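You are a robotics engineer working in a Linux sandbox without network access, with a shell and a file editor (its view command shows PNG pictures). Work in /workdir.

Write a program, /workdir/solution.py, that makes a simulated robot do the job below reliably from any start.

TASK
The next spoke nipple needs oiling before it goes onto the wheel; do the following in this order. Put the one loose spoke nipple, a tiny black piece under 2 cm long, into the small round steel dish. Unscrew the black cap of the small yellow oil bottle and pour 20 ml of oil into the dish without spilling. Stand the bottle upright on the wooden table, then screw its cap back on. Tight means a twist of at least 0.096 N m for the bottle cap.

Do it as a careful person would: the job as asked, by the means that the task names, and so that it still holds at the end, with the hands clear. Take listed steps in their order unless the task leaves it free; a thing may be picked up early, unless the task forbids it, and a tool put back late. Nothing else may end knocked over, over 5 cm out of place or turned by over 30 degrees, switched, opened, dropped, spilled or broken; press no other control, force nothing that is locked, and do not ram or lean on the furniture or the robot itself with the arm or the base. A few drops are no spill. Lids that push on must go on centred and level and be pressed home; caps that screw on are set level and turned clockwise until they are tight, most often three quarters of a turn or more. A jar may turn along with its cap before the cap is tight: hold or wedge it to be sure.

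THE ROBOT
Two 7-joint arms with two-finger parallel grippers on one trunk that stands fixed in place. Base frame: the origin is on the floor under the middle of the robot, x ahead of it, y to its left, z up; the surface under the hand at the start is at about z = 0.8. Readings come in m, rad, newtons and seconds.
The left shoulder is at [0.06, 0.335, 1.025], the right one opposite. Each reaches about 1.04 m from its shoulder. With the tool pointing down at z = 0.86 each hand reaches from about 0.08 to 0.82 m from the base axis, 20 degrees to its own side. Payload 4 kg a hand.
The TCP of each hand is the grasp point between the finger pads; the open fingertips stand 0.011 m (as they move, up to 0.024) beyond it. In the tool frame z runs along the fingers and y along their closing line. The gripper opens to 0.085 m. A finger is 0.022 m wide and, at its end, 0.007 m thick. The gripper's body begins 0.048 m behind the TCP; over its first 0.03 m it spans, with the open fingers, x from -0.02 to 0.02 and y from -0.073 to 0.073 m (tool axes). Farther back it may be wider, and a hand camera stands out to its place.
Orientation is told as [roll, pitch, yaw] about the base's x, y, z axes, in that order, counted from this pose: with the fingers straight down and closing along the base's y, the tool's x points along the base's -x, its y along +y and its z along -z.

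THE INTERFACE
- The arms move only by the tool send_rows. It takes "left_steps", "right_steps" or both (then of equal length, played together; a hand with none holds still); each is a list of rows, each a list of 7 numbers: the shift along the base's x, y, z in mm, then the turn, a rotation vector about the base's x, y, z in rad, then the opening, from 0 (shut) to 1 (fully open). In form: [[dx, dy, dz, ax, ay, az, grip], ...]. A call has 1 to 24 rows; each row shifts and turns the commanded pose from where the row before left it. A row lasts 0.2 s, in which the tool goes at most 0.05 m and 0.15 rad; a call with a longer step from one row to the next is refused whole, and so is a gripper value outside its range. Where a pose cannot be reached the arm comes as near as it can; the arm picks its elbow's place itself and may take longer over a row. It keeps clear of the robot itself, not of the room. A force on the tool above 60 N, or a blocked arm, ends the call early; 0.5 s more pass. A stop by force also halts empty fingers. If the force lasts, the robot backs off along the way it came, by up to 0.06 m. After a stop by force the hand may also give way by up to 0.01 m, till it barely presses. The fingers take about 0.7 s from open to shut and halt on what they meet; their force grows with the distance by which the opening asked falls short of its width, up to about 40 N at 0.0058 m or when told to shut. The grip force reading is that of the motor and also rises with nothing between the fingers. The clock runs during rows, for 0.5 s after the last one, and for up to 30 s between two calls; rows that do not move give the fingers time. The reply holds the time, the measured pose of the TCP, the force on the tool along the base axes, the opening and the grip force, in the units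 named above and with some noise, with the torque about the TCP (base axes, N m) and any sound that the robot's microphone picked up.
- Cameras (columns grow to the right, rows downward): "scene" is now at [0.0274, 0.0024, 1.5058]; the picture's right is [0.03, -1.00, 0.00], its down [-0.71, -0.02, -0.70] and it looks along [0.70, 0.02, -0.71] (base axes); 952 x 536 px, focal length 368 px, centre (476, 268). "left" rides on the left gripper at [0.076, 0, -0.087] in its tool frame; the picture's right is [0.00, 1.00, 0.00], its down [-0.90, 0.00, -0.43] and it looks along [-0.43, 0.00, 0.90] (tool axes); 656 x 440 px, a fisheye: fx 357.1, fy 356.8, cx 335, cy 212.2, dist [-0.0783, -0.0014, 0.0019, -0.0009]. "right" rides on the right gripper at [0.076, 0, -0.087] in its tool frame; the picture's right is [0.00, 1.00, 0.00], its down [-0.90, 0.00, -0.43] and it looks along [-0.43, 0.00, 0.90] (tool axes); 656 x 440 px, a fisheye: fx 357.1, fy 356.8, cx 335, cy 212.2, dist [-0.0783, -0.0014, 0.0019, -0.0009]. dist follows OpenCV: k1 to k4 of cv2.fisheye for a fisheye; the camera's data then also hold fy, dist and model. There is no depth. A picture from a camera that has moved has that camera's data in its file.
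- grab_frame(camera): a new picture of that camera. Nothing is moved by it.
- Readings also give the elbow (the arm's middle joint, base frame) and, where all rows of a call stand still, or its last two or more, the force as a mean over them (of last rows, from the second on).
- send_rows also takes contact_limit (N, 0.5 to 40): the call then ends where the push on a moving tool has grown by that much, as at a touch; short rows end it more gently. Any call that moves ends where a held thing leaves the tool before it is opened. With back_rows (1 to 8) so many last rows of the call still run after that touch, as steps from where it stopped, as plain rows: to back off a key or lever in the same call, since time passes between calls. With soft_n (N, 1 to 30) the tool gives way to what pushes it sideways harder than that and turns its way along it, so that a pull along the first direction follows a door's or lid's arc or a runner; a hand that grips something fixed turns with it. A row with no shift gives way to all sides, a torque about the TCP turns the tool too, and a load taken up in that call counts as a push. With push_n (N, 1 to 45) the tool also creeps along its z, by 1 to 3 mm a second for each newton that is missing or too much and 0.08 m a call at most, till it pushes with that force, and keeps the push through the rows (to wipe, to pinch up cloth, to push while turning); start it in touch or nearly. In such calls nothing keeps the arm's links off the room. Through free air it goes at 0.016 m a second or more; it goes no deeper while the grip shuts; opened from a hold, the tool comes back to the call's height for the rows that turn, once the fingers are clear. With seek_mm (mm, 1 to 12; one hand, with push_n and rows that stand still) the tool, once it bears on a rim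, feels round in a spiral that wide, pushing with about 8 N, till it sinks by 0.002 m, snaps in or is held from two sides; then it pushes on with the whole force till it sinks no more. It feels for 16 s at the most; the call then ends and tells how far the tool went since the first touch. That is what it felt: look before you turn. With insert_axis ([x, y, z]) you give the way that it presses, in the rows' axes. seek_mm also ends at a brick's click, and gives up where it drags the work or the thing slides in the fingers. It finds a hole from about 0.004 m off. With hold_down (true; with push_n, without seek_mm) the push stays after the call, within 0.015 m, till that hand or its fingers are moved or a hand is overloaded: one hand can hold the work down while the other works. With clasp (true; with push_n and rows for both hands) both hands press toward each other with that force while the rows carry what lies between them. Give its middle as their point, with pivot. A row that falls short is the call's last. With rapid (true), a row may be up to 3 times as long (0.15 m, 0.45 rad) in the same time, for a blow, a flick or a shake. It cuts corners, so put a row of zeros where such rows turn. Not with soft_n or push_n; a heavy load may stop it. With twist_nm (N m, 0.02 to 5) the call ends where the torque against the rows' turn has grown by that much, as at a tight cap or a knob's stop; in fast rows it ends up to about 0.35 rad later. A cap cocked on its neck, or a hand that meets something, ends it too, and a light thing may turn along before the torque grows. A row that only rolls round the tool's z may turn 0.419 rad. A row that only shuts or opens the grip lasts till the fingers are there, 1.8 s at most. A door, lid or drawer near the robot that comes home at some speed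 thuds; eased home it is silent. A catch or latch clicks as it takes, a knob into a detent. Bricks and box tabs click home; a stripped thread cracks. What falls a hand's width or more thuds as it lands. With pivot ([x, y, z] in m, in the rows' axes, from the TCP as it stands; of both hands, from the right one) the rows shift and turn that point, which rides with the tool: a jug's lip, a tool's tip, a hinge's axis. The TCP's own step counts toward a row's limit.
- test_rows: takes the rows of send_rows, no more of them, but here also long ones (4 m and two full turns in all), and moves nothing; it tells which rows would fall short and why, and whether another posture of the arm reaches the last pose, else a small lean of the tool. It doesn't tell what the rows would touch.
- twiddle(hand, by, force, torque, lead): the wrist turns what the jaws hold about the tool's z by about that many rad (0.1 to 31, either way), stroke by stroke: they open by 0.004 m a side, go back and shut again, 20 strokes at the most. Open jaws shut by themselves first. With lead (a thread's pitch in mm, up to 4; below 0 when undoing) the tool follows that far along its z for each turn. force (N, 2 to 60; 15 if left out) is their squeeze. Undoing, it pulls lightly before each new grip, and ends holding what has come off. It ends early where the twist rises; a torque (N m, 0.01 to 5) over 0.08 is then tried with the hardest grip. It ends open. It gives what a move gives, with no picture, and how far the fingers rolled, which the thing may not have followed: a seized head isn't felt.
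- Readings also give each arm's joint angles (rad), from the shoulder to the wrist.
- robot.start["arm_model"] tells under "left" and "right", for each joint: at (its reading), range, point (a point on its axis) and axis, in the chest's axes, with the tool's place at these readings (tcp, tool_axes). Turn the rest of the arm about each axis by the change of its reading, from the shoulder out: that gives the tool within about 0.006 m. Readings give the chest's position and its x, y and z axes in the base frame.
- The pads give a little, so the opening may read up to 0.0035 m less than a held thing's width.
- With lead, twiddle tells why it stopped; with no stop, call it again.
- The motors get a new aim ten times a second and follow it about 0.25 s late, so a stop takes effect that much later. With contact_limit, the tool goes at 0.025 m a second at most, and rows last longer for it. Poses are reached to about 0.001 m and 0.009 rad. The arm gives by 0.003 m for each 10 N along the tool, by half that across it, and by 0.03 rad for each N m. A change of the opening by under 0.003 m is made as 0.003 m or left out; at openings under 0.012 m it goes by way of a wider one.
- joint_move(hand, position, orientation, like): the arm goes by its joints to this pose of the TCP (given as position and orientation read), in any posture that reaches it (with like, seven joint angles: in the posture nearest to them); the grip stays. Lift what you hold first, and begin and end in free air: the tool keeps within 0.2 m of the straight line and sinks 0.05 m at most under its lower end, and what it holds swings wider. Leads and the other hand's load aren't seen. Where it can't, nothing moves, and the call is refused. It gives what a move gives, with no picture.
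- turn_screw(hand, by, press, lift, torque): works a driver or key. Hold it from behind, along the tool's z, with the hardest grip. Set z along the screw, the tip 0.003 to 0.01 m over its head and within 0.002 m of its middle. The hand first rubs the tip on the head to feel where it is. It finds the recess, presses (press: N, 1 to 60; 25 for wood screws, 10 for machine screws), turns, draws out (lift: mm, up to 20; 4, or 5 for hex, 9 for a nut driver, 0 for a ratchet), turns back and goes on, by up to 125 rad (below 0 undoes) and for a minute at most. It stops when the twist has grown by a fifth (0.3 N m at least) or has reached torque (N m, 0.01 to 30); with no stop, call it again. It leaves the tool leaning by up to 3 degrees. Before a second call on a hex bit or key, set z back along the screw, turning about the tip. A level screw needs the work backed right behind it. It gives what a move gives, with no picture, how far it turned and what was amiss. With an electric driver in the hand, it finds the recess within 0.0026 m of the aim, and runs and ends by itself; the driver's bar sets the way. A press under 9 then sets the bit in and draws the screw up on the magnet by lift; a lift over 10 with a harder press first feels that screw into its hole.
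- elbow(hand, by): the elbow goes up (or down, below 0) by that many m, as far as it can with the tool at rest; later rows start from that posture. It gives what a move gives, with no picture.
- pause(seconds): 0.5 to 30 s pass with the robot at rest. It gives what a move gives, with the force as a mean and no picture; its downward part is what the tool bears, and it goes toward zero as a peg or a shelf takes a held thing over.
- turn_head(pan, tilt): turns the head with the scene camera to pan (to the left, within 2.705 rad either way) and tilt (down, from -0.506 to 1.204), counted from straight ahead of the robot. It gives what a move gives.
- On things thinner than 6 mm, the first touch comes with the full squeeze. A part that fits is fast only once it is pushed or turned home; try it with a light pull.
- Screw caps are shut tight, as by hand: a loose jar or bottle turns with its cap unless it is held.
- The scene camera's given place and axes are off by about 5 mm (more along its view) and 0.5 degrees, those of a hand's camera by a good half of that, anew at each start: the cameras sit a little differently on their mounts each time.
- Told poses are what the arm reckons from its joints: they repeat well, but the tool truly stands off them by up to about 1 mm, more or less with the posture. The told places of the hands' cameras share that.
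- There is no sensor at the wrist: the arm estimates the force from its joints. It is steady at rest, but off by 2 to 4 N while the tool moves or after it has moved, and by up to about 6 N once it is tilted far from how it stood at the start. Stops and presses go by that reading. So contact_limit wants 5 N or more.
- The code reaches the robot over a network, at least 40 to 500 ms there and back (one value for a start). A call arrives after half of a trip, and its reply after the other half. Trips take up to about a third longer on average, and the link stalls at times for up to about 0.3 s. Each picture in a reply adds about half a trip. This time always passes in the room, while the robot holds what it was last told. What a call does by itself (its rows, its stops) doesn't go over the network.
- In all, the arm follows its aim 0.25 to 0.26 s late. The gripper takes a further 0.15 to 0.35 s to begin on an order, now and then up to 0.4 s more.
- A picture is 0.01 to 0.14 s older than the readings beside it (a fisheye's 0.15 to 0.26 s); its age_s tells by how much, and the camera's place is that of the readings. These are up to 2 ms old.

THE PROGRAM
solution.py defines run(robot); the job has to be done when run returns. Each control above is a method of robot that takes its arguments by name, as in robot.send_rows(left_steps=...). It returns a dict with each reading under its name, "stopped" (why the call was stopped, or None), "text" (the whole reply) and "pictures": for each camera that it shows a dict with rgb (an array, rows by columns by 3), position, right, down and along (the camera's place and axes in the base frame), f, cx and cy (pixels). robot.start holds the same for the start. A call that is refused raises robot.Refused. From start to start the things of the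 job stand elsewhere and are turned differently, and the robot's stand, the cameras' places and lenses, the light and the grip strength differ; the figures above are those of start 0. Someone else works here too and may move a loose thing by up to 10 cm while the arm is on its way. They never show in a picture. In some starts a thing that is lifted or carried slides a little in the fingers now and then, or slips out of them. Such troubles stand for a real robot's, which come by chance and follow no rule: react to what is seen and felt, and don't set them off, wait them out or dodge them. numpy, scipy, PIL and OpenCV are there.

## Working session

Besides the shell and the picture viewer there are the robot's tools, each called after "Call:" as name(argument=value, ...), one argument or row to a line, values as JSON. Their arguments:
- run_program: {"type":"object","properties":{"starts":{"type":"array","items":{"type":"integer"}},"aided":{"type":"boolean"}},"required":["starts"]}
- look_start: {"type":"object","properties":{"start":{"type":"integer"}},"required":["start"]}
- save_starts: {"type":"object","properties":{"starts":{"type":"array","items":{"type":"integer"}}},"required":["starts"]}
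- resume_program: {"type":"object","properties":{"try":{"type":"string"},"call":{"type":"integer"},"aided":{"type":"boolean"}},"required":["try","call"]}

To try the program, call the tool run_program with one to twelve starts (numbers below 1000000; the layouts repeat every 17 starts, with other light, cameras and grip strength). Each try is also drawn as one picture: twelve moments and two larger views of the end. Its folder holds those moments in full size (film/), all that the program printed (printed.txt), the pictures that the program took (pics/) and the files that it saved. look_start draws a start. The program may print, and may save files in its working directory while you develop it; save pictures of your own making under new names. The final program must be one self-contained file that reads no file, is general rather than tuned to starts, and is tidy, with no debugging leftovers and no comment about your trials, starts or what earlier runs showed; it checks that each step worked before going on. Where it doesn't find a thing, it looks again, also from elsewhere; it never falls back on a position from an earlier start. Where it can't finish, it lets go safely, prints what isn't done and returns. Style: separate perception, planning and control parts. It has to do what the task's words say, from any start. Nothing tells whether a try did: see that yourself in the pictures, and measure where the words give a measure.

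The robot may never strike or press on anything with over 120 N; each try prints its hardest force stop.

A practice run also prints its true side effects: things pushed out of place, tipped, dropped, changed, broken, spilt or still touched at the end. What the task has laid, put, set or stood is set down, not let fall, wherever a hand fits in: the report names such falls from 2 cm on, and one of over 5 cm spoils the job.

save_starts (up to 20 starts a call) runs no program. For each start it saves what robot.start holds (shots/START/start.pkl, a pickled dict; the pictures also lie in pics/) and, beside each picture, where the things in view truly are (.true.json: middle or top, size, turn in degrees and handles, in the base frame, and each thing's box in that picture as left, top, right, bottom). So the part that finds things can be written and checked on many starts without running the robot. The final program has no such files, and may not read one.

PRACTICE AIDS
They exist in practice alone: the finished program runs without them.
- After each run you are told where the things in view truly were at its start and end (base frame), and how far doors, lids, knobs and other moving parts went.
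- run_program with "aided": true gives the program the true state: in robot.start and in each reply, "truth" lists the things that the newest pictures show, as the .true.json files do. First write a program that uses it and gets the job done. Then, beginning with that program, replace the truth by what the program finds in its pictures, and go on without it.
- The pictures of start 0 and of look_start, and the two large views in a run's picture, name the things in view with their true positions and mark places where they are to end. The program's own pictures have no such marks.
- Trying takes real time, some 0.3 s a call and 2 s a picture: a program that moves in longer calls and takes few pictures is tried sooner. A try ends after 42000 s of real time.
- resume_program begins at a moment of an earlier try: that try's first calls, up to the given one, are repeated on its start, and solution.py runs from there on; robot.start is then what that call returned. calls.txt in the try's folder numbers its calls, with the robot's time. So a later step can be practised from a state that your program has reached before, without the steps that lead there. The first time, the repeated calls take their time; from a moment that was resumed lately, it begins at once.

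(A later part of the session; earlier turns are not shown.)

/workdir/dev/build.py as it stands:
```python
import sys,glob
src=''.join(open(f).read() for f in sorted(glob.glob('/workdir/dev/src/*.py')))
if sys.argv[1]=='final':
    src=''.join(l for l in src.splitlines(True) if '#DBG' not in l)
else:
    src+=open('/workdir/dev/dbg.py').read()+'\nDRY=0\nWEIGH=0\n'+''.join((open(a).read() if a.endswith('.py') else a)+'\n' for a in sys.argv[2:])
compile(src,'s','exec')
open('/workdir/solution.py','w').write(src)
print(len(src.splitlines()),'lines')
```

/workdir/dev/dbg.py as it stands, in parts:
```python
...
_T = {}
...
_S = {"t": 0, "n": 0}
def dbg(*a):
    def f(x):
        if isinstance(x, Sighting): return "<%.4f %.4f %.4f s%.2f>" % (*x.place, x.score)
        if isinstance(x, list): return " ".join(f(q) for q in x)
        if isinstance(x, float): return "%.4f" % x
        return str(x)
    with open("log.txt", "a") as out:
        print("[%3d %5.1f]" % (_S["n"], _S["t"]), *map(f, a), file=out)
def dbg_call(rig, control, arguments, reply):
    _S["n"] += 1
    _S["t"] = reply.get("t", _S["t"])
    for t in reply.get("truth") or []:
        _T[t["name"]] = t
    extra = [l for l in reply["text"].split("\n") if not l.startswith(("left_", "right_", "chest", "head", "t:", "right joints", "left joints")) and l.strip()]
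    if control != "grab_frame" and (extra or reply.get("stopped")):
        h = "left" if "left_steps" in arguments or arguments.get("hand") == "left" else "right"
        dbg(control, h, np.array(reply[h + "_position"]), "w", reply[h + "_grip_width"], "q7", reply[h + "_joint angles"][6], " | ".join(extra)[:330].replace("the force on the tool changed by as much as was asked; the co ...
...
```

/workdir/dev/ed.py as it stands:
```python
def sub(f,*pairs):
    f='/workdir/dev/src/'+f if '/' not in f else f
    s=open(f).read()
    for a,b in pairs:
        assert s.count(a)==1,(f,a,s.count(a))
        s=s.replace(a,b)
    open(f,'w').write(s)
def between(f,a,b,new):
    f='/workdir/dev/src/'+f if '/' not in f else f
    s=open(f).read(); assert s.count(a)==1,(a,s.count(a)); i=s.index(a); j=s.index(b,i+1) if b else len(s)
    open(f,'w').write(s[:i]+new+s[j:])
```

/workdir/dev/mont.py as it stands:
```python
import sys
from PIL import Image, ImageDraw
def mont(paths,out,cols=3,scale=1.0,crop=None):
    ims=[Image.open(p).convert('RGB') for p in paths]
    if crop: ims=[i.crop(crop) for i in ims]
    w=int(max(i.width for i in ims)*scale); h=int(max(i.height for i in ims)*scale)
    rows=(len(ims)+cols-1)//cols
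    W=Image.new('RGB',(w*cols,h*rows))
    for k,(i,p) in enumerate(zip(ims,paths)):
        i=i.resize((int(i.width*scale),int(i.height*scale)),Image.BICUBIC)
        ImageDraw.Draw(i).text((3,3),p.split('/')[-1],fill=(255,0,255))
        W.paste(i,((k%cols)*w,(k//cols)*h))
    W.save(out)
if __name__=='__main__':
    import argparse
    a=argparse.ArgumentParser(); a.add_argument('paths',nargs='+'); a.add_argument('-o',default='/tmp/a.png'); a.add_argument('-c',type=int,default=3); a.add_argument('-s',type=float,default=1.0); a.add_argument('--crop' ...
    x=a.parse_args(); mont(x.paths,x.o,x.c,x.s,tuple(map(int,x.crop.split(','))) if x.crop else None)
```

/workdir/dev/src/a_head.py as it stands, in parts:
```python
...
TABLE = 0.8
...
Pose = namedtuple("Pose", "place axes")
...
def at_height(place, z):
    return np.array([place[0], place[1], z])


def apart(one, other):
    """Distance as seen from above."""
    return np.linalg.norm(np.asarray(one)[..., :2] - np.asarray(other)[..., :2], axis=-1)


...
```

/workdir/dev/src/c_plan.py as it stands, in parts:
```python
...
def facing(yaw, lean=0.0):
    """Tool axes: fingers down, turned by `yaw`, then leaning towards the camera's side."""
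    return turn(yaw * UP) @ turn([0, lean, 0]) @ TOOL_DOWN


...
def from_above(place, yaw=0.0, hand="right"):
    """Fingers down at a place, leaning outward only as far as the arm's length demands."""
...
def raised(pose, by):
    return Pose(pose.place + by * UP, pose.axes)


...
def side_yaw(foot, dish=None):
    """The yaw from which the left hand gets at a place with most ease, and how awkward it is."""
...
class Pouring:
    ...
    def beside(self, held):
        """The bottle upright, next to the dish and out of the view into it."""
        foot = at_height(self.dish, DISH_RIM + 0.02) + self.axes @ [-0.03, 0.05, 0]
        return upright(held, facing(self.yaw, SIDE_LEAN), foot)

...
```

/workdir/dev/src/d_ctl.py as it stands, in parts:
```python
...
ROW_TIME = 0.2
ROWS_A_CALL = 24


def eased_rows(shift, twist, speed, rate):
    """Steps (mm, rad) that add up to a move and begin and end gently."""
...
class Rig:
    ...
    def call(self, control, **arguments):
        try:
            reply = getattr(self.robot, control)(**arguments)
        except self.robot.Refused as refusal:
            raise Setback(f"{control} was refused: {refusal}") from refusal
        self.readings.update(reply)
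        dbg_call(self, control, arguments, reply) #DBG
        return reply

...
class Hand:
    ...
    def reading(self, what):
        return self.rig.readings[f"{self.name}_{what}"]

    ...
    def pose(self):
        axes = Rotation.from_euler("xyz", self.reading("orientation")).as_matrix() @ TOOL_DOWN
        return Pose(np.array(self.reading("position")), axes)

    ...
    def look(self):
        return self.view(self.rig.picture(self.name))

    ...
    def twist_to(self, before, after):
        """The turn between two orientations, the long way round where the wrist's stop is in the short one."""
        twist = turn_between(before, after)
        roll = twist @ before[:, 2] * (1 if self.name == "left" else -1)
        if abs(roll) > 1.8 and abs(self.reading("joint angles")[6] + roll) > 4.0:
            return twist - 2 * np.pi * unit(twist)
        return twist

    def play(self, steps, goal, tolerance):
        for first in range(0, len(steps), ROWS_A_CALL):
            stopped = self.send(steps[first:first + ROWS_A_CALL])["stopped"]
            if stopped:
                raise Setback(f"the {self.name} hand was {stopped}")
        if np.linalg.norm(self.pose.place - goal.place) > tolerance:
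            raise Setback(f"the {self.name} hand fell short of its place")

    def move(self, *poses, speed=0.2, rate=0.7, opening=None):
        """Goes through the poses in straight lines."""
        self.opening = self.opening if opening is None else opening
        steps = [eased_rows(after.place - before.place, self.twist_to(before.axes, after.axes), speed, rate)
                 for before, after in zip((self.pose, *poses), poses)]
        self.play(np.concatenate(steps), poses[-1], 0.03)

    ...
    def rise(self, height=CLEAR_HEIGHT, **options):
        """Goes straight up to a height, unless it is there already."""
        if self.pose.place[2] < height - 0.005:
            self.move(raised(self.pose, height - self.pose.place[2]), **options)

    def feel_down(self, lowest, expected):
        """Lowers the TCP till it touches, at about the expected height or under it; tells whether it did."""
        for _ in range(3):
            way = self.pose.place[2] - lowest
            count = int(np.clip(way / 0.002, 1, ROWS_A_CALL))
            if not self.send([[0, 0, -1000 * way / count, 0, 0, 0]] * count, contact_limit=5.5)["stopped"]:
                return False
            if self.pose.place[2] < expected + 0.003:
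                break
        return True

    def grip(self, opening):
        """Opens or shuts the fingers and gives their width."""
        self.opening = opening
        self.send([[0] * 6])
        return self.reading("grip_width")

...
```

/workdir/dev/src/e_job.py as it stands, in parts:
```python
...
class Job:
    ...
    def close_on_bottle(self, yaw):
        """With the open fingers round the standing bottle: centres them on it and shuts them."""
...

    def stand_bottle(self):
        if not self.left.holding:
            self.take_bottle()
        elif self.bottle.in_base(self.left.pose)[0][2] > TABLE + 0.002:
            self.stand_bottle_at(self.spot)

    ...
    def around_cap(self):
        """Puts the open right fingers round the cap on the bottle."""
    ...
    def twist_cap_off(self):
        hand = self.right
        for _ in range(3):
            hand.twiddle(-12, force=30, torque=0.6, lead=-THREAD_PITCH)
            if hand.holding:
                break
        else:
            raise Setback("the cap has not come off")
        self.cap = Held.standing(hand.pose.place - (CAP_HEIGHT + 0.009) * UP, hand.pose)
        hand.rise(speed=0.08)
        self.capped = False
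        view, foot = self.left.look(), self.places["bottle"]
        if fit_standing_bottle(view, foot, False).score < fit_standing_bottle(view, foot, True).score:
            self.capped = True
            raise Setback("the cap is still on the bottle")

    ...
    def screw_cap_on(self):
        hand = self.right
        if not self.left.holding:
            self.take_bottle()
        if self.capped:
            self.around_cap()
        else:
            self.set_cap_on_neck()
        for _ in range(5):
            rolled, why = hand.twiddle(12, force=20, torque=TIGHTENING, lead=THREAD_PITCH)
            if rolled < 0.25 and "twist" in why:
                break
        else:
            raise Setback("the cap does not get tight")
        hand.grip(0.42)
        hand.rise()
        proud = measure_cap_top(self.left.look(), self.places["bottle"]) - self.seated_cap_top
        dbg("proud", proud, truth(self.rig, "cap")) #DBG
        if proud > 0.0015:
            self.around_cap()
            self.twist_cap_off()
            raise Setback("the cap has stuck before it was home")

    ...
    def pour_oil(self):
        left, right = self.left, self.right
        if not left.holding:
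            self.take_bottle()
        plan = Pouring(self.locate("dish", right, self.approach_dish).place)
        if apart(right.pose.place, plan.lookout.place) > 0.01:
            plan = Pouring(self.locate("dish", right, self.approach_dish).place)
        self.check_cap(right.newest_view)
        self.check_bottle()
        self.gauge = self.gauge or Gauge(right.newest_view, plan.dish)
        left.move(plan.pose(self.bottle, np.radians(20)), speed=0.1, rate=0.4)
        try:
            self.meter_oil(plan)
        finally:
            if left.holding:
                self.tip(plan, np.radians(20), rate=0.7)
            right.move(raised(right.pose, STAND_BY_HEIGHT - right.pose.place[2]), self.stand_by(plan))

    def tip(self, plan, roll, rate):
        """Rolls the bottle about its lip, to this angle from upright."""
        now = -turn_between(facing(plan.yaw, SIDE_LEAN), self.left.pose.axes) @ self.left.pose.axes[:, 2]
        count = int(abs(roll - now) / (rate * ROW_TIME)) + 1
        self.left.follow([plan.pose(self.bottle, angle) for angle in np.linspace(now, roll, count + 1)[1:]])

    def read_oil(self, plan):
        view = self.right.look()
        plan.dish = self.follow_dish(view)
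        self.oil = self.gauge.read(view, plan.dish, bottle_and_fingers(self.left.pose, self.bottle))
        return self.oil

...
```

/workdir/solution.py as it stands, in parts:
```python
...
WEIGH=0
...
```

```bash
cd /workdir/dev; cat >> dbg.py <<'E'
def weigh(job, when):
    r, l = job.right, job.left
    if when == "after":
        r.move(from_above(at_height(job.places["dish"], TABLE + 0.085) + [0.05, 0, 0])); r.look(); dbg("top view")
    S = np.array([_T["lacing table"]["top"][0] - 0.16, _T["lacing table"]["top"][1] - 0.765, 1.0])
    Rw = facing(-1.2)
    if when == "before":
        l.grip(1.0)
    job.around_cap(); home = r.pose
    r.grip(0.0); r.move(raised(home, 0.11), speed=0.1)
    via = [Pose(np.array([0.48, -0.15, 1.02]), Rw), Pose(np.array([0.48, -0.6, 1.02]), Rw), Pose(S, Rw)]
    r.move(*via)
    r.feel_down(0.96, 0.985); on = r.pose
    r.grip(0.6); job.rig.call("pause", seconds=2)
    r.move(Pose(S + [0, 0.03, 0.03], Rw), speed=0.1); v = r.look()
    from PIL import Image
    Image.fromarray(v.rgb.astype(np.uint8)).save("weight_%s.png" % when); dbg("weighed", when, on.place)
    if when == "before":
        r.move(raised(on, 0.03), on, speed=0.1); r.grip(0.0); r.move(via[2], speed=0.1); r.move(via[1], via[0], raised(home, 0.11)); r.move(raised(home, 0.008), speed=0.1)
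        r.feel_down(home.place[2] - 0.01, home.place[2]); r.grip(0.42); r.rise()
        job.close_on_bottle(side_yaw(job.spot, job.places["dish"])[0])
E
python3 build.py dev WEIGH=1
```

```text
1397 lines
```

Call:
run_program(
  starts=[19,33,40],
  aided=true,
)

```text
start 19: the program ran to its end; ended at 342 s after 176 calls; force stops 0; side effects: none; picture: runs/012_start19/film.png
truly, at the start (base frame, m): nipple dish middle [0.424, -0.035, 0.811], turned -44.0 degrees; oil bottle middle [0.534, 0.206, 0.846], turned -78.0 degrees; lacing table top [0.69, 0.02, 0.8], turned -90.0 degrees; bottle cap middle [0.534, 0.206, 0.888], turned -78.0 degrees; spoke middle [0.598, 0.094, 0.802], turned 176.0 degrees; spoke middle [0.612, 0.084, 0.802], turned 4.0 degrees; spoke middle [0.626, 0.085, 0.802], turned 177.0 degrees; spoke middle [0.639, 0.068, 0.802], turned 4.0 degrees; spoke middle [0.654, 0.097, 0.802], turned 5.0 degrees; spoke middle [0.667, 0.079, 0.802], turned 4.0 degrees; spoke middle [0.681, 0.086, 0.802], turned 177.0 degrees; spoke middle [0.695, 0.078, 0.802], turned 177.0 degrees
truly, at the end (base frame, m): nipple dish middle [0.424, -0.035, 0.811], turned -44.0 degrees; oil bottle middle [0.533, -0.745, 0.924], turned -147.0 degrees; lacing table top [0.69, 0.02, 0.8], turned -90.0 degrees; bottle cap middle [0.533, -0.745, 0.967], turned -14.0 degrees; kitchen scale tare button middle [0.495, -0.674, 0.879], slid to -0.0 (shut 0.0, open 0.002); kitchen scale middle [0.55, -0.76, 0.869], turned 180.0 degrees; spoke middle [0.598, 0.094, 0.802], turned 176.0 degrees; spoke middle [0.612, 0.084, 0.802], turned 4.0 degrees; spoke middle [0.626, 0.085, 0.802], turned 177.0 degrees; spoke middle [0.654, 0.097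, 0.802], turned 5.0 degrees; spoke middle [0.639, 0.068, 0.802], turned 4.0 degrees; spoke middle [0.667, 0.079, 0.802], turned 4.0 degrees; spoke middle [0.681, 0.086, 0.802], turned 177.0 degrees; spoke middle [0.695, 0.078, 0.802], turned 177.0 degrees; spoke middle [0.71, 0.072, 0.802], turned 178.0 degrees; large sprocket middle [0.28, -0.73, 0.861], turned -90.0 degrees
truly, parts that move: kitchen scale tare button slides from 0 (shut) to 2 (open) mm: -0 at the start, -0 to -0 on the way, -0 at the end
Done, with about 25 ml of oil in the dish.

start 33: the program ran to its end; ended at 324 s after 178 calls; force stops 0; side effects: none; picture: runs/012_start33/film.png
truly, at the start (base frame, m): nipple dish middle [0.385, 0.112, 0.811], turned -156.0 degrees; oil bottle middle [0.539, -0.089, 0.846], turned 1.0 degrees; lacing table top [0.69, -0.03, 0.8], turned -90.0 degrees; bottle cap middle [0.539, -0.089, 0.888], turned 1.0 degrees; spoke middle [0.598, 0.044, 0.802], turned 176.0 degrees; spoke middle [0.612, 0.034, 0.802], turned 4.0 degrees; spoke middle [0.626, 0.035, 0.802], turned 177.0 degrees; spoke middle [0.639, 0.018, 0.802], turned 4.0 degrees; spoke middle [0.654, 0.047, 0.802], turned 5.0 degrees; spoke middle [0.667, 0.029, 0.802], turned 4.0 degrees; spoke middle [0.681, 0.036, 0.802], turned 177.0 degrees; spoke middle [0.695, 0.028, 0.802], turned 177.0 degrees
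truly, at the end (base frame, m): spoke nipple middle [0.384, 0.113, 0.81], turned -83.0 degrees; nipple dish middle [0.385, 0.112, 0.811], turned -156.0 degrees; oil bottle middle [0.539, -0.088, 0.846], turned 1.0 degrees; lacing table top [0.69, -0.03, 0.8], turned -90.0 degrees; bottle cap middle [0.539, -0.088, 0.889], turned 90.0 degrees; spoke middle [0.598, 0.044, 0.802], turned 176.0 degrees; spoke middle [0.612, 0.034, 0.802], turned 4.0 degrees; spoke middle [0.626, 0.035, 0.802], turned 177.0 degrees; spoke middle [0.639, 0.018, 0.802], turned 4.0 degrees; spoke middle [0.654, 0.047, 0.802], turned 5.0 degrees; spoke middle [0.667, 0.029, 0.802], turned 4.0 degrees; spoke middle [0.681, 0.036, 0.802], turned 177.0 degrees; spoke middle [0.695, 0.028, 0.802], turned 177.0 degrees; spoke middle [0.71, 0.022, 0.802], turned 178.0 degrees; spoke middle [0.724, 0.024, 0.802], turned 178.0 degrees; spoke middle [0.736, 0.032, 0.802], turned 178.0 degrees
truly, parts that move: kitchen scale tare button slides from 0 (shut) to 2 (open) mm: -0 at the start, -0 to -0 on the way, -0 at the end
Setback: the right hand fell short of its place.
Setback: the right hand fell short of its place.
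Setback: the right hand fell short of its place.
Setback: the right hand fell short of its place.
Setback: the right hand fell short of its place.
Not done: take the hands clear.

start 40: the program ran to its end; ended at 333 s after 169 calls; force stops 0; side effects: none; picture: runs/012_start40/film.png
truly, at the start (base frame, m): nipple dish middle [0.4, 0.081, 0.811], turned -90.0 degrees; oil bottle middle [0.507, 0.158, 0.846], turned -105.0 degrees; lacing table top [0.64, 0.07, 0.8], turned -90.0 degrees; bottle cap middle [0.507, 0.158, 0.888], turned -105.0 degrees; spoke middle [0.562, 0.134, 0.802], turned 4.0 degrees; spoke middle [0.589, 0.118, 0.802], turned 4.0 degrees; spoke middle [0.548, 0.144, 0.802], turned 176.0 degrees; spoke middle [0.576, 0.135, 0.802], turned 177.0 degrees; spoke middle [0.617, 0.129, 0.802], turned 4.0 degrees; spoke middle [0.604, 0.147, 0.802], turned 5.0 degrees; spoke middle [0.631, 0.136, 0.802], turned 177.0 degrees; spoke middle [0.645, 0.128, 0.802], turned 177.0 degrees; spoke middle [0.66, 0.122, 0.802], turned 178.0 degrees; spoke middle [0.674, 0.124, 0.802], turned 178.0 degrees; spoke middle [0.686, 0.133, 0.802], turned 178.0 degrees; spoke middle [0.701, 0.139, 0.802], turned 5.0 degrees
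truly, at the end (base frame, m): spoke nipple middle [0.4, 0.082, 0.81], turned -81.0 degrees; nipple dish middle [0.4, 0.081, 0.811], turned -90.0 degrees; oil bottle middle [0.51, 0.0, 0.846], turned -105.0 degrees; lacing table top [0.64, 0.07, 0.8], turned -90.0 degrees; bottle cap middle [0.51, 0.0, 0.888], turned -15.0 degrees; spoke middle [0.548, 0.144, 0.802], turned 176.0 degrees; spoke middle [0.562, 0.134, 0.802], turned 4.0 degrees; spoke middle [0.576, 0.135, 0.802], turned 177.0 degrees; spoke middle [0.589, 0.118, 0.802], turned 4.0 degrees; spoke middle [0.604, 0.147, 0.802], turned 5.0 degrees; spoke middle [0.617, 0.129, 0.802], turned 4.0 degrees; spoke middle [0.631, 0.136, 0.802], turned 177.0 degrees; spoke middle [0.645, 0.128, 0.802], turned 177.0 degrees; spoke middle [0.66, 0.122, 0.802], turned 178.0 degrees; spoke middle [0.674, 0.124, 0.802], turned 178.0 degrees; spoke middle [0.686, 0.133, 0.802], turned 178.0 degrees
truly, parts that move: kitchen scale tare button slides from 0 (shut) to 2 (open) mm: -0 at the start, -0 to -0 on the way, -0 at the end
Setback: the right hand fell short of its place.
Setback: the right hand fell short of its place.
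Setback: the right hand fell short of its place.
Setback: the right hand fell short of its place.
Setback: the right hand fell short of its place.
Not done: take the hands clear.
```

```bash
cd /workdir; for s in 19 33 40; do echo == $s; sed -n '/STEP pour_oil/,$p' runs/012_start$s/log.txt | grep -v "follow dish" | cut -c1-170 | sed 's/ tilt.*//' | head -50; done
```

```text
== 19
[ 79 163.0] STEP pour_oil
[ 84 173.0] sight dish <0.4237 -0.0356 0.8205 s0.99> <0.5145 -0.1396 0.8203 s0.16> T [0.424, -0.035, 0.811]
[ 84 173.0] held cap [ 0.3774  0.173  24.4536] [-0.009 -0.004 -1.   ] 1.0000 T centre [ 0.7 -0.5 15.5]
[ 85 173.0] held bottle [-43.3351   0.3474  15.8861] [ 0.9659 -0.0025 -0.259 ] 0.7500 T centre [ 3.9 -0.4  2.7]
[ 88 178.3] pour 50.0 t 178.3000 oil 0.0 flow 0.00 [ 0. -0.  0.]
[ 90 179.7] pour 53.0 t 179.7000 oil 0.0 flow 0.00 [ 0. -0.  0.]
[ 92 181.0] pour 56.0 t 181.0000 oil 0.0 flow 0.00 [ 0. -0.  0.]
[ 94 182.3] pour 59.0 t 182.3000 oil 0.0 flow 0.00 [ 0. -0.  0.]
[ 96 183.6] pour 62.0 t 183.6000 oil 0.0 flow 0.00 [ 0. -0.  0.]
[ 98 184.9] pour 65.0 t 184.9000 oil 0.0 flow 0.00 [ 0. -0.  0.]
[100 186.3] pour 68.0 t 186.3000 oil 0.0 flow 0.00 [ 0. -0.  0.]
[102 187.8] pour 71.0 t 187.8000 oil 0.0 flow 0.00 [ 0. -0.  0.]
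[104 189.2] pour 74.0 t 189.2000 oil 0.0 flow 0.00 [ 0. -0.  0.]
[106 190.6] pour 77.0 t 190.6000 oil 0.0 flow 0.00 [ 0. -0.  0.]
[108 191.8] pour 80.0 t 191.8000 oil 0.0 flow 0.00 [ 0. -0.  0.]
[110 193.1] pour 83.0 t 193.1000 oil 0.0 flow 0.00 [ 0. -0.  0.]
[112 194.5] pour 86.0 t 194.5000 oil 0.0 flow 0.00 [ 0. -0.  0.]
[114 195.8] pour 89.0 t 195.8000 oil 0.0 flow 0.00 [ 0. -0.  0.]
[116 197.2] pour 92.0 t 197.2000 oil 0.3 flow 0.12 [0.11 0.   0.  ]
[118 198.5] pour 94.0 t 198.5000 oil 1.5 flow 0.54 [0.49 0.11 0.  ]
[120 199.8] pour 96.0 t 199.8000 oil 4.4 flow 1.57 [ 0.89  0.27 13.9  89.  ]
[122 201.2] pour 97.2 t 201.2000 oil 5.4 flow 1.45 [ 0.98  0.32 12.56 93.  ]
[124 202.6] pour 98.6 t 202.6000 oil 14.9 flow 3.76 [ 0.98  0.38  9.52 88.  ]
[126 203.9] pour 97.1 t 203.9000 oil 17.5 flow 4.47 [ 0.99  0.4   8.78 89.  ]
[129 208.1] rest oil 24.8 [  0.99   0.45   6.77 105.  ]
[131 212.8] STEP stand_bottle
[133 215.4] held bottle [-43.7981   0.4571  14.8497] [ 0.9723 -0.0052 -0.2339] 0.7500 T centre [ 4.  -0.1  3.2]
[135 219.8] send_rows left [0.4803 0.1139 0.8437] w 0.0364 q7 2.3490 stopped in row 7 (left hand): TOUCH
[137 221.2] close on <0.4805 0.1095 0.7993 s0.76> T [0.481, 0.109, 0.846]
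[139 223.8] STEP screw_cap_on
[140 223.8] held cap [ 0.4453  0.0933 24.7445] [-0.009 -0.004 -1.   ] 1.0000 T centre [ 0.4  0.3 16.1]
[143 229.0] neck <0.4800 0.1090 0.8000 s0.70> left says [0.4803 0.1095 0.7995] T [0.481, 0.109, 0.847]
[145 232.0] above T [0.479, 0.109, 0.91]
[146 234.2] send_rows right [0.4799 0.1098 0.9134] w 0.0173 q7 2.0580 stopped in row 7 (right hand): TOUCH
[146 234.2] sunk 0.0054 T [0.479, 0.11, 0.901]
[147 278.8] twiddle right [0.4796 0.1091 0.9092] w 0.0265 q7 -0.6300 fingers rolled: 10.123 | strokes: 5 | stopped: the twist at the wrist rose to the torque asked for
[148 290.6] twiddle right [0.4801 0.1091 0.9094] w 0.0265 q7 -0.7190 fingers rolled: 0.035 | strokes: 2 | stopped: the twist at the wrist rose to the torque asked for
[151 293.4] proud -0.0000 T [0.48, 0.109, 0.889]
[151 293.4] STEP clear_hands
[158 308.8] top view
[161 313.5] neck <0.4799 0.1092 0.8000 s1.00> left says [0.4803 0.1095 0.7995] T [0.481, 0.109, 0.846]
[170 332.0] send_rows right [ 0.531  -0.7453  0.9947] w 0.0176 q7 2.6370 stopped in row 4 (right hand): TOUCH
[171 333.5] send_rows right [ 0.5311 -0.7452  0.9946] w 0.0176 q7 2.6370 stopped in row 4 (right hand): TOUCH
[172 335.1] send_rows right [ 0.5312 -0.7451  0.9946] w 0.0176 q7 2.6370 stopped in row 4 (right hand): TOUCH
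[176 341.1] weighed after [ 0.5312 -0.7451  0.9946]
== 33
[ 73 154.4] STEP pour_oil
[ 78 165.8] sight dish <0.3851 0.1109 0.8205 s1.00> <0.4584 0.0057 0.8203 s0.11> T [0.385, 0.112, 0.811]
[ 78 165.8] held cap [-0.6269 -0.0469 24.7413] [-0.004  0.005 -1.   ] 1.0000 T centre [-0.8  0.2 16.7]
[ 79 165.8] held bottle [-40.9473   0.3563  14.9223] [ 0.9634  0.0034 -0.2681] 0.8300 T centre [4.4 0.6 2.5]
[ 82 171.1] pour 50.0 t 171.1000 oil 0.0 flow 0.00 [ 0. -0.  0.]
[ 84 172.3] pour 53.0 t 172.3000 oil 0.0 flow 0.00 [ 0. -0.  0.]
[ 86 173.5] pour 56.0 t 173.5000 oil 0.0 flow 0.00 [ 0. -0.  0.]
[ 88 174.8] pour 59.0 t 174.8000 oil 0.0 flow 0.00 [ 0. -0.  0.]
[ 90 176.0] pour 62.0 t 176.0000 oil 0.0 flow 0.00 [ 0. -0.  0.]
[ 92 177.3] pour 65.0 t 177.3000 oil 0.0 flow 0.00 [ 0. -0.  0.]
[ 94 178.5] pour 68.0 t 178.5000 oil 0.0 flow 0.00 [ 0. -0.  0.]
[ 96 179.8] pour 71.0 t 179.8000 oil 0.0 flow 0.00 [ 0. -0.  0.]
[ 98 181.1] pour 74.0 t 181.1000 oil 0.0 flow 0.00 [ 0. -0.  0.]
[100 182.3] pour 77.0 t 182.3000 oil 0.0 flow 0.00 [ 0. -0.  0.]
[102 183.5] pour 80.0 t 183.5000 oil 0.0 flow 0.00 [ 0. -0.  0.]
[104 184.8] pour 83.0 t 184.8000 oil 0.0 flow 0.00 [ 0. -0.  0.]
[106 186.1] pour 86.0 t 186.1000 oil 0.0 flow 0.00 [ 0. -0.  0.]
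[108 187.3] pour 89.0 t 187.3000 oil 0.0 flow 0.00 [ 0. -0.  0.]
[110 188.6] pour 92.0 t 188.6000 oil 0.0 flow 0.01 [ 0.01 -0.    0.  ]
[112 189.8] pour 95.0 t 189.8000 oil 1.0 flow 0.38 [0.32 0.   0.  ]
[114 191.1] pour 97.0 t 191.1000 oil 2.4 flow 0.97 [0.82 0.26 0.  ]
[116 192.3] pour 99.0 t 192.3000 oil 4.4 flow 1.38 [ 0.98  0.31 13.67 88.  ]
[118 193.6] pour 100.6 t 193.6000 oil 13.8 flow 4.53 [ 0.97  0.37  9.87 90.  ]
[120 194.8] pour 99.1 t 194.8000 oil 17.6 flow 5.28 [ 0.99  0.41  8.74 90.  ]
[123 198.8] rest oil 24.9 [  0.99   0.46   6.73 106.  ]
[125 204.6] STEP stand_bottle
[127 207.5] held bottle [-41.6929  -0.1902  15.106 ] [ 0.9654  0.0038 -0.2606] 0.8400 T centre [ 4.3 -0.5  2.5]
[129 211.6] send_rows left [ 0.5392 -0.0846  0.8433] w 0.0376 q7 2.2310 stopped in row 7 (left hand): TOUCH
[131 213.2] close on <0.5382 -0.0884 0.7989 s0.83> T [0.539, -0.088, 0.846]
[133 215.1] STEP screw_cap_on
[134 215.1] held cap [-1.023  -0.0045 25.28  ] [-0.004  0.005 -1.   ] 1.0000 T centre [-0.9  0.2 16.9]
[137 219.2] neck <0.5380 -0.0880 0.8000 s0.66> left says [ 0.5384 -0.0883  0.7989] T [0.539, -0.088, 0.847]
[141 223.8] above T [0.538, -0.088, 0.905]
[142 225.6] send_rows right [ 0.5373 -0.0874  0.918 ] w 0.0172 q7 2.3090 stopped in row 5 (right hand): TOUCH
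[142 225.6] sunk 0.0014 T [0.538, -0.088, 0.901]
[143 231.1] send_rows right [ 0.5387 -0.0894  0.9085] w 0.0172 q7 2.3160 the right tool went since the first touch: [0.0014, -0.0019, -0.0093] | stopped in row 2 (right h
[143 231.1] sought 0.0109 T [0.539, -0.089, 0.892]
[144 249.7] twiddle right [ 0.539  -0.0892  0.9055] w 0.0264 q7 -0.9900 fingers rolled: 4.747 | strokes: 3 | stopped: the twist at the wrist rose to the torque asked for
[145 261.1] twiddle right [ 0.5391 -0.0892  0.9055] w 0.0264 q7 -1.0610 fingers rolled: 0.035 | strokes: 2 | stopped: the twist at the wrist rose to the torque asked for
[148 263.9] proud -0.0003 T [0.539, -0.089, 0.889]
[148 263.9] STEP clear_hands
[154 278.9] send_rows right [0.432  0.0573 0.9106] w 0.0356 q7 -3.0610 right hand out of reach, approached as far as the arm can: row 13 (row 13: joint 6, 7 at its end (1
[154 278.9] SETBACK the right hand fell short of its place
[154 278.9] STEP clear_hands
[156 280.9] send_rows right [0.4322 0.0549 0.9342] w 0.0356 q7 -3.0650 right hand out of reach, approached as far as the arm can: row 2 (row 2: joint 6, 7 at its end (1 i
[160 290.0] send_rows right [0.4333 0.0552 0.911 ] w 0.0356 q7 -3.0580 right hand out of reach, approached as far as the arm can: row 12 (row 12: joint 6, 7 at its end (1
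[160 290.0] SETBACK the right hand fell short of its place
[160 290.0] STEP clear_hands
[162 292.0] send_rows right [0.433  0.0526 0.9351] w 0.0356 q7 -3.0630 right hand out of reach, approached as far as the arm can: row 2 (row 2: joint 6, 7 at its end (1 i
[166 301.2] send_rows right [0.4313 0.0571 0.9103] w 0.0356 q7 -3.0630 right hand out of reach, approached as far as the arm can: row 13 (row 13: joint 6, 7 at its end (1
== 40
[ 76 170.8] STEP pour_oil
[ 81 181.8] sight dish <0.3987 0.0799 0.8205 s1.00> <0.4767 -0.0338 0.8203 s0.14> T [0.4, 0.081, 0.811]
[ 81 181.8] held cap [-0.3853  0.1551 26.7814] [ 0.    -0.003 -1.   ] 1.0000 T centre [-0.7  0.3 18.3]
[ 82 181.8] held bottle [-42.199   -0.7072  15.9727] [ 0.9665 -0.0009 -0.2567] 0.7900 T centre [ 5.  -0.8  3.1]
[ 85 187.7] pour 50.0 t 187.7000 oil 0.0 flow 0.00 [ 0. -0.  0.]
[ 87 189.4] pour 53.0 t 189.4000 oil 0.0 flow 0.00 [ 0. -0.  0.]
[ 89 191.1] pour 56.0 t 191.1000 oil 0.0 flow 0.00 [ 0. -0.  0.]
[ 91 192.7] pour 59.0 t 192.7000 oil 0.0 flow 0.00 [ 0. -0.  0.]
[ 93 194.4] pour 62.0 t 194.4000 oil 0.0 flow 0.00 [ 0. -0.  0.]
[ 95 196.1] pour 65.0 t 196.1000 oil 0.0 flow 0.00 [ 0. -0.  0.]
[ 97 197.8] pour 68.0 t 197.8000 oil 0.0 flow 0.00 [ 0. -0.  0.]
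[ 99 199.4] pour 71.0 t 199.4000 oil 0.0 flow 0.00 [ 0. -0.  0.]
[101 201.1] pour 74.0 t 201.1000 oil 0.0 flow 0.00 [ 0. -0.  0.]
[103 202.8] pour 77.0 t 202.8000 oil 0.0 flow 0.00 [ 0. -0.  0.]
[105 204.5] pour 80.0 t 204.5000 oil 0.0 flow 0.00 [ 0. -0.  0.]
[107 206.2] pour 83.0 t 206.2000 oil 0.0 flow 0.00 [ 0. -0.  0.]
[109 207.9] pour 86.0 t 207.9000 oil 0.0 flow 0.00 [ 0. -0.  0.]
[111 209.6] pour 89.0 t 209.6000 oil 0.0 flow 0.00 [ 0. -0.  0.]
[113 211.3] pour 92.0 t 211.3000 oil 0.2 flow 0.06 [0.06 0.   0.  ]
[115 213.2] pour 95.0 t 213.2000 oil 1.7 flow 0.47 [0.57 0.18 0.  ]
[117 214.8] pour 97.0 t 214.8000 oil 4.4 flow 1.20 [ 0.93  0.3  13.9  89.  ]
[119 216.5] pour 98.9 t 216.5000 oil 10.7 flow 2.71 [ 0.94  0.36 10.82 88.  ]
[121 218.2] pour 97.8 t 218.2000 oil 17.7 flow 3.91 [ 0.99  0.41  8.71 89.  ]
[124 222.9] rest oil 24.6 [  0.99   0.45   6.82 107.  ]
[126 228.9] STEP stand_bottle
[128 231.4] held bottle [-44.3629  -0.6278  11.798 ] [ 0.9773 -0.0037 -0.2121] 0.8200 T centre [3.2 0.  1.3]
[130 236.0] send_rows left [0.5093 0.0023 0.8442] w 0.0364 q7 2.3960 stopped in row 7 (left hand): TOUCH
[132 237.7] close on <0.5103 0.0005 0.7995 s0.81> T [0.51, 0.0, 0.846]
[135 241.7] STEP screw_cap_on
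[136 241.7] held cap [-0.5447  0.2625 27.7987] [ 0.    -0.003 -1.   ] 1.0000 T centre [-1.4  1.1 18.9]
[139 246.8] neck <0.5089 -0.0004 0.8000 s0.75> left says [0.5109 0.0002 0.7994] T [0.51, 0.0, 0.847]
[143 252.5] above T [0.51, -0.001, 0.907]
[144 255.0] sunk 0.0119 T [0.51, -0.001, 0.892]
[145 273.9] twiddle right [ 0.5095 -0.0013  0.9072] w 0.0265 q7 -1.1850 fingers rolled: 4.747 | strokes: 3 | stopped: the twist at the wrist rose to the torque asked for
[146 286.1] twiddle right [ 0.5096 -0.0013  0.9072] w 0.0265 q7 -1.2860 fingers rolled: 0.035 | strokes: 2 | stopped: the twist at the wrist rose to the torque asked for
[149 289.1] proud -0.0000 T [0.51, -0.001, 0.889]
[149 289.1] STEP clear_hands
[155 305.4] send_rows right [0.4467 0.0494 0.9002] w 0.0351 q7 -3.0190 right hand out of reach, approached as far as the arm can: row 13 (row 13: joint 6, 7 at its end (1
[155 305.4] SETBACK the right hand fell short of its place
[155 305.4] STEP clear_hands
[157 307.9] send_rows right [0.4441 0.0475 0.9283] w 0.0336 q7 -3.0490 right hand out of reach, approached as far as the arm can: row 3 (row 3: joint 6, 7 at its end (1 i
[157 307.9] SETBACK the right hand fell short of its place
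[157 307.9] STEP clear_hands
[159 310.5] send_rows right [0.4442 0.0499 0.959 ] w 0.0356 q7 -3.0610 right hand out of reach, approached as far as the arm can: row 3 (row 3: joint 6, 7 at its end (1 i
[162 319.0] send_rows right [0.4476 0.0486 0.8999] w 0.0351 q7 -3.0210 right hand out of reach, approached as far as the arm can: row 13 (row 13: joint 6, 7 at its end (1
[162 319.0] SETBACK the right hand fell short of its place
[162 319.0] STEP clear_hands
[164 321.6] send_rows right [0.4446 0.0469 0.9284] w 0.0336 q7 -3.0510 right hand out of reach, approached as far as the arm can: row 3 (row 3: joint 6, 7 at its end (1 i
[164 321.6] SETBACK the right hand fell short of its place
[164 321.6] STEP clear_hands
```

```bash
cd /workdir; ls runs/012_start*/weight*; python3 dev/mont.py runs/012_start19/weight_*.png runs/012_start33/weight_*.png runs/012_start40/weight_*.png -s 0.8 -c 2; ls runs/012_start19/pics | grep right.png | tail -32 | tr '\n' ' '
```

```text
runs/012_start19/weight_after.png
runs/012_start19/weight_before.png
runs/012_start33/weight_before.png
runs/012_start40/weight_before.png
022_right.png 030_right.png 058_right.png 074_right.png 093_right.png 105_right.png 109_right.png 111_right.png 114_right.png 116_right.png 118_right.png 120_right.png 122_right.png 124_right.png 126_right.png 129_right.png 131_right.png 133_right.png 135_right.png 137_right.png 139_right.png 141_right.png 143_right.png 146_right.png 148_right.png 150_right.png 153_right.png 166_right.png 169_right.png 186_right.png 190_right.png 206_right.png 
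```

View /tmp/a.png

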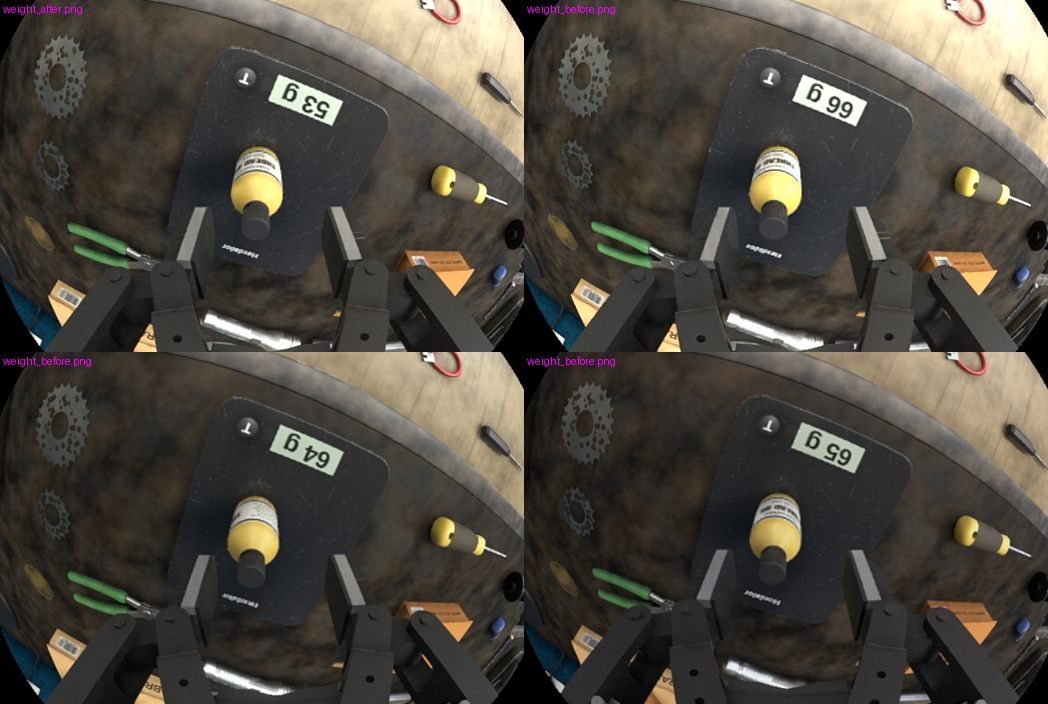

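```bash
cd /workdir; P=runs/012_start19/pics; python3 dev/mont.py $P/105_right.png $P/139_right.png $P/141_right.png $P/143_right.png $P/146_right.png $P/148_right.png $P/150_right.png $P/153_right.png $P/186_right.png -s 1.15 -c 3 --crop 200,20,640,300
```

```text
(no output)
```

View /tmp/a.png

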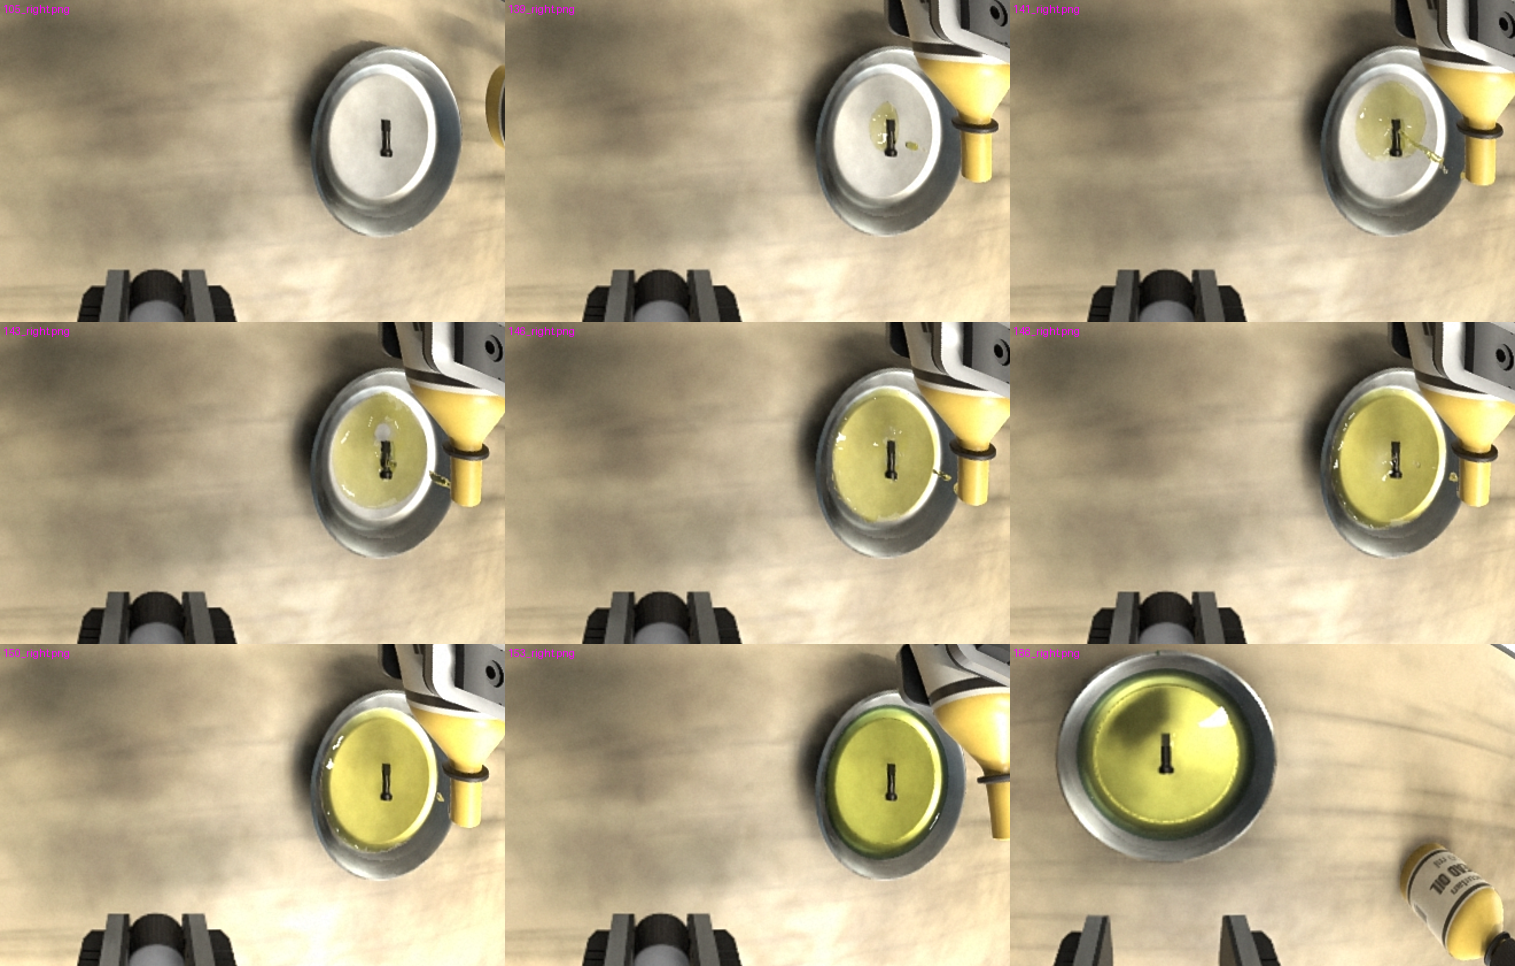

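```bash
cd /workdir/dev; python3 - <<'E'
from ed import *
sub('d_ctl.py',("""        if abs(roll) > 1.8 and abs(self.reading("joint angles")[6] + roll) > 4.0:""","""        if abs(roll) > 1.8 and abs(self.reading("joint angles")[6] + roll - WRIST_AT_EASE) > np.pi:"""),
("ROWS_A_CALL = 24\n","ROWS_A_CALL = 24\nWRIST_AT_EASE = 1.5\n"),
("    def feel_down(self,","""    def unwind(self):
        \"\"\"Rolls the wrist back to where it has room to turn both ways.\"\"\"
        roll = (WRIST_AT_EASE - self.reading("joint angles")[6]) * (1 if self.name == "left" else -1)
        if abs(roll) > 1.0:
            self.play(eased_rows(np.zeros(3), roll * self.pose.axes[:, 2], 1.0, 1.5), self.pose, 0.01)

    def feel_down(self,"""))
sub('e_job.py',("""        hand.grip(0.42)
        hand.rise()
        proud""","""        hand.grip(0.42)
        hand.rise()
        hand.unwind()
        proud"""),
("""        hand.rise(speed=0.08)
        self.capped = False""","""        hand.rise(speed=0.08)
        hand.unwind()
        self.capped = False"""))
E
cat > x1.py <<'E'
def dbg_dry(job, plan):
    span = {0: 7.0, 1: 9.0, 2: 11.0, 3: 13.0}[int(np.argmin([apart(plan.dish, p) for p in ((.39,-.059),(.407,-.072),(.412,-.12),(.432,-.149))]))]
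    def read(tag):
        oil = job.read_oil(plan); dbg("pour", tag, "oil %.1f" % oil, np.round(job.gauge.info, 2)); return oil
    roll = 84.0
    while True:
        job.tip(plan, np.radians(roll), rate=0.4)
        if read("%.2f" % roll) > 0.05: break
        roll += 1.0
    first = roll
    while roll < first + span - 0.01:
        roll += 1.0
        job.tip(plan, np.radians(roll), rate=0.4); read("%.2f" % roll)
        job.rig.call("pause", seconds=0.8); read("%.2f" % roll)
    for _ in range(4):
        job.rig.call("pause", seconds=1.5); read("hold")
    job.tip(plan, np.radians(roll - 25), rate=0.5); read("back")
    for _ in range(2):
        job.rig.call("pause", seconds=1.5); read("rest")
    job.tip(plan, np.radians(20), rate=0.7); read("up")
    job.left.move(plan.beside(job.bottle), speed=0.1, rate=0.4); read("beside")
    job.left.move(plan.pose(job.bottle, np.radians(20)), speed=0.1, rate=0.4)
    return True
E
sed -i 's/    dbg_call(self, control, arguments, reply) #DBG/&/' src/d_ctl.py
python3 - <<'E'
from ed import *
sub('/workdir/dev/dbg.py',("""    if control != "grab_frame" and""","""    if control == "grab_frame" and SAVE[0]:
        import pickle
        pickle.dump((reply["pictures"][arguments["camera"]], {k: v for k, v in rig.readings.items() if k not in ("pictures", "truth", "text", "arm_model")}, SAVE[0].right.mount, SAVE[0].bottle and tuple(SAVE[0].bottle)), open("f%03d_%s.pkl" % (_S["n"], arguments["camera"]), "wb"))
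    if control != "grab_frame" and"""),("_T = {}\n","_T = {}\nSAVE = [None]\n"))
sub('e_job.py',("""        left, right = self.left, self.right
        if not left.holding:""","""        left, right = self.left, self.right
        SAVE[0] = self if WEIGH else None #DBG
        if not left.holding:"""),("""    def stand_bottle(self):
""","""    def stand_bottle(self):
        SAVE[0] = None #DBG
"""))
E
python3 build.py dev WEIGH=1 x1.py
```

```text
1436 lines
```

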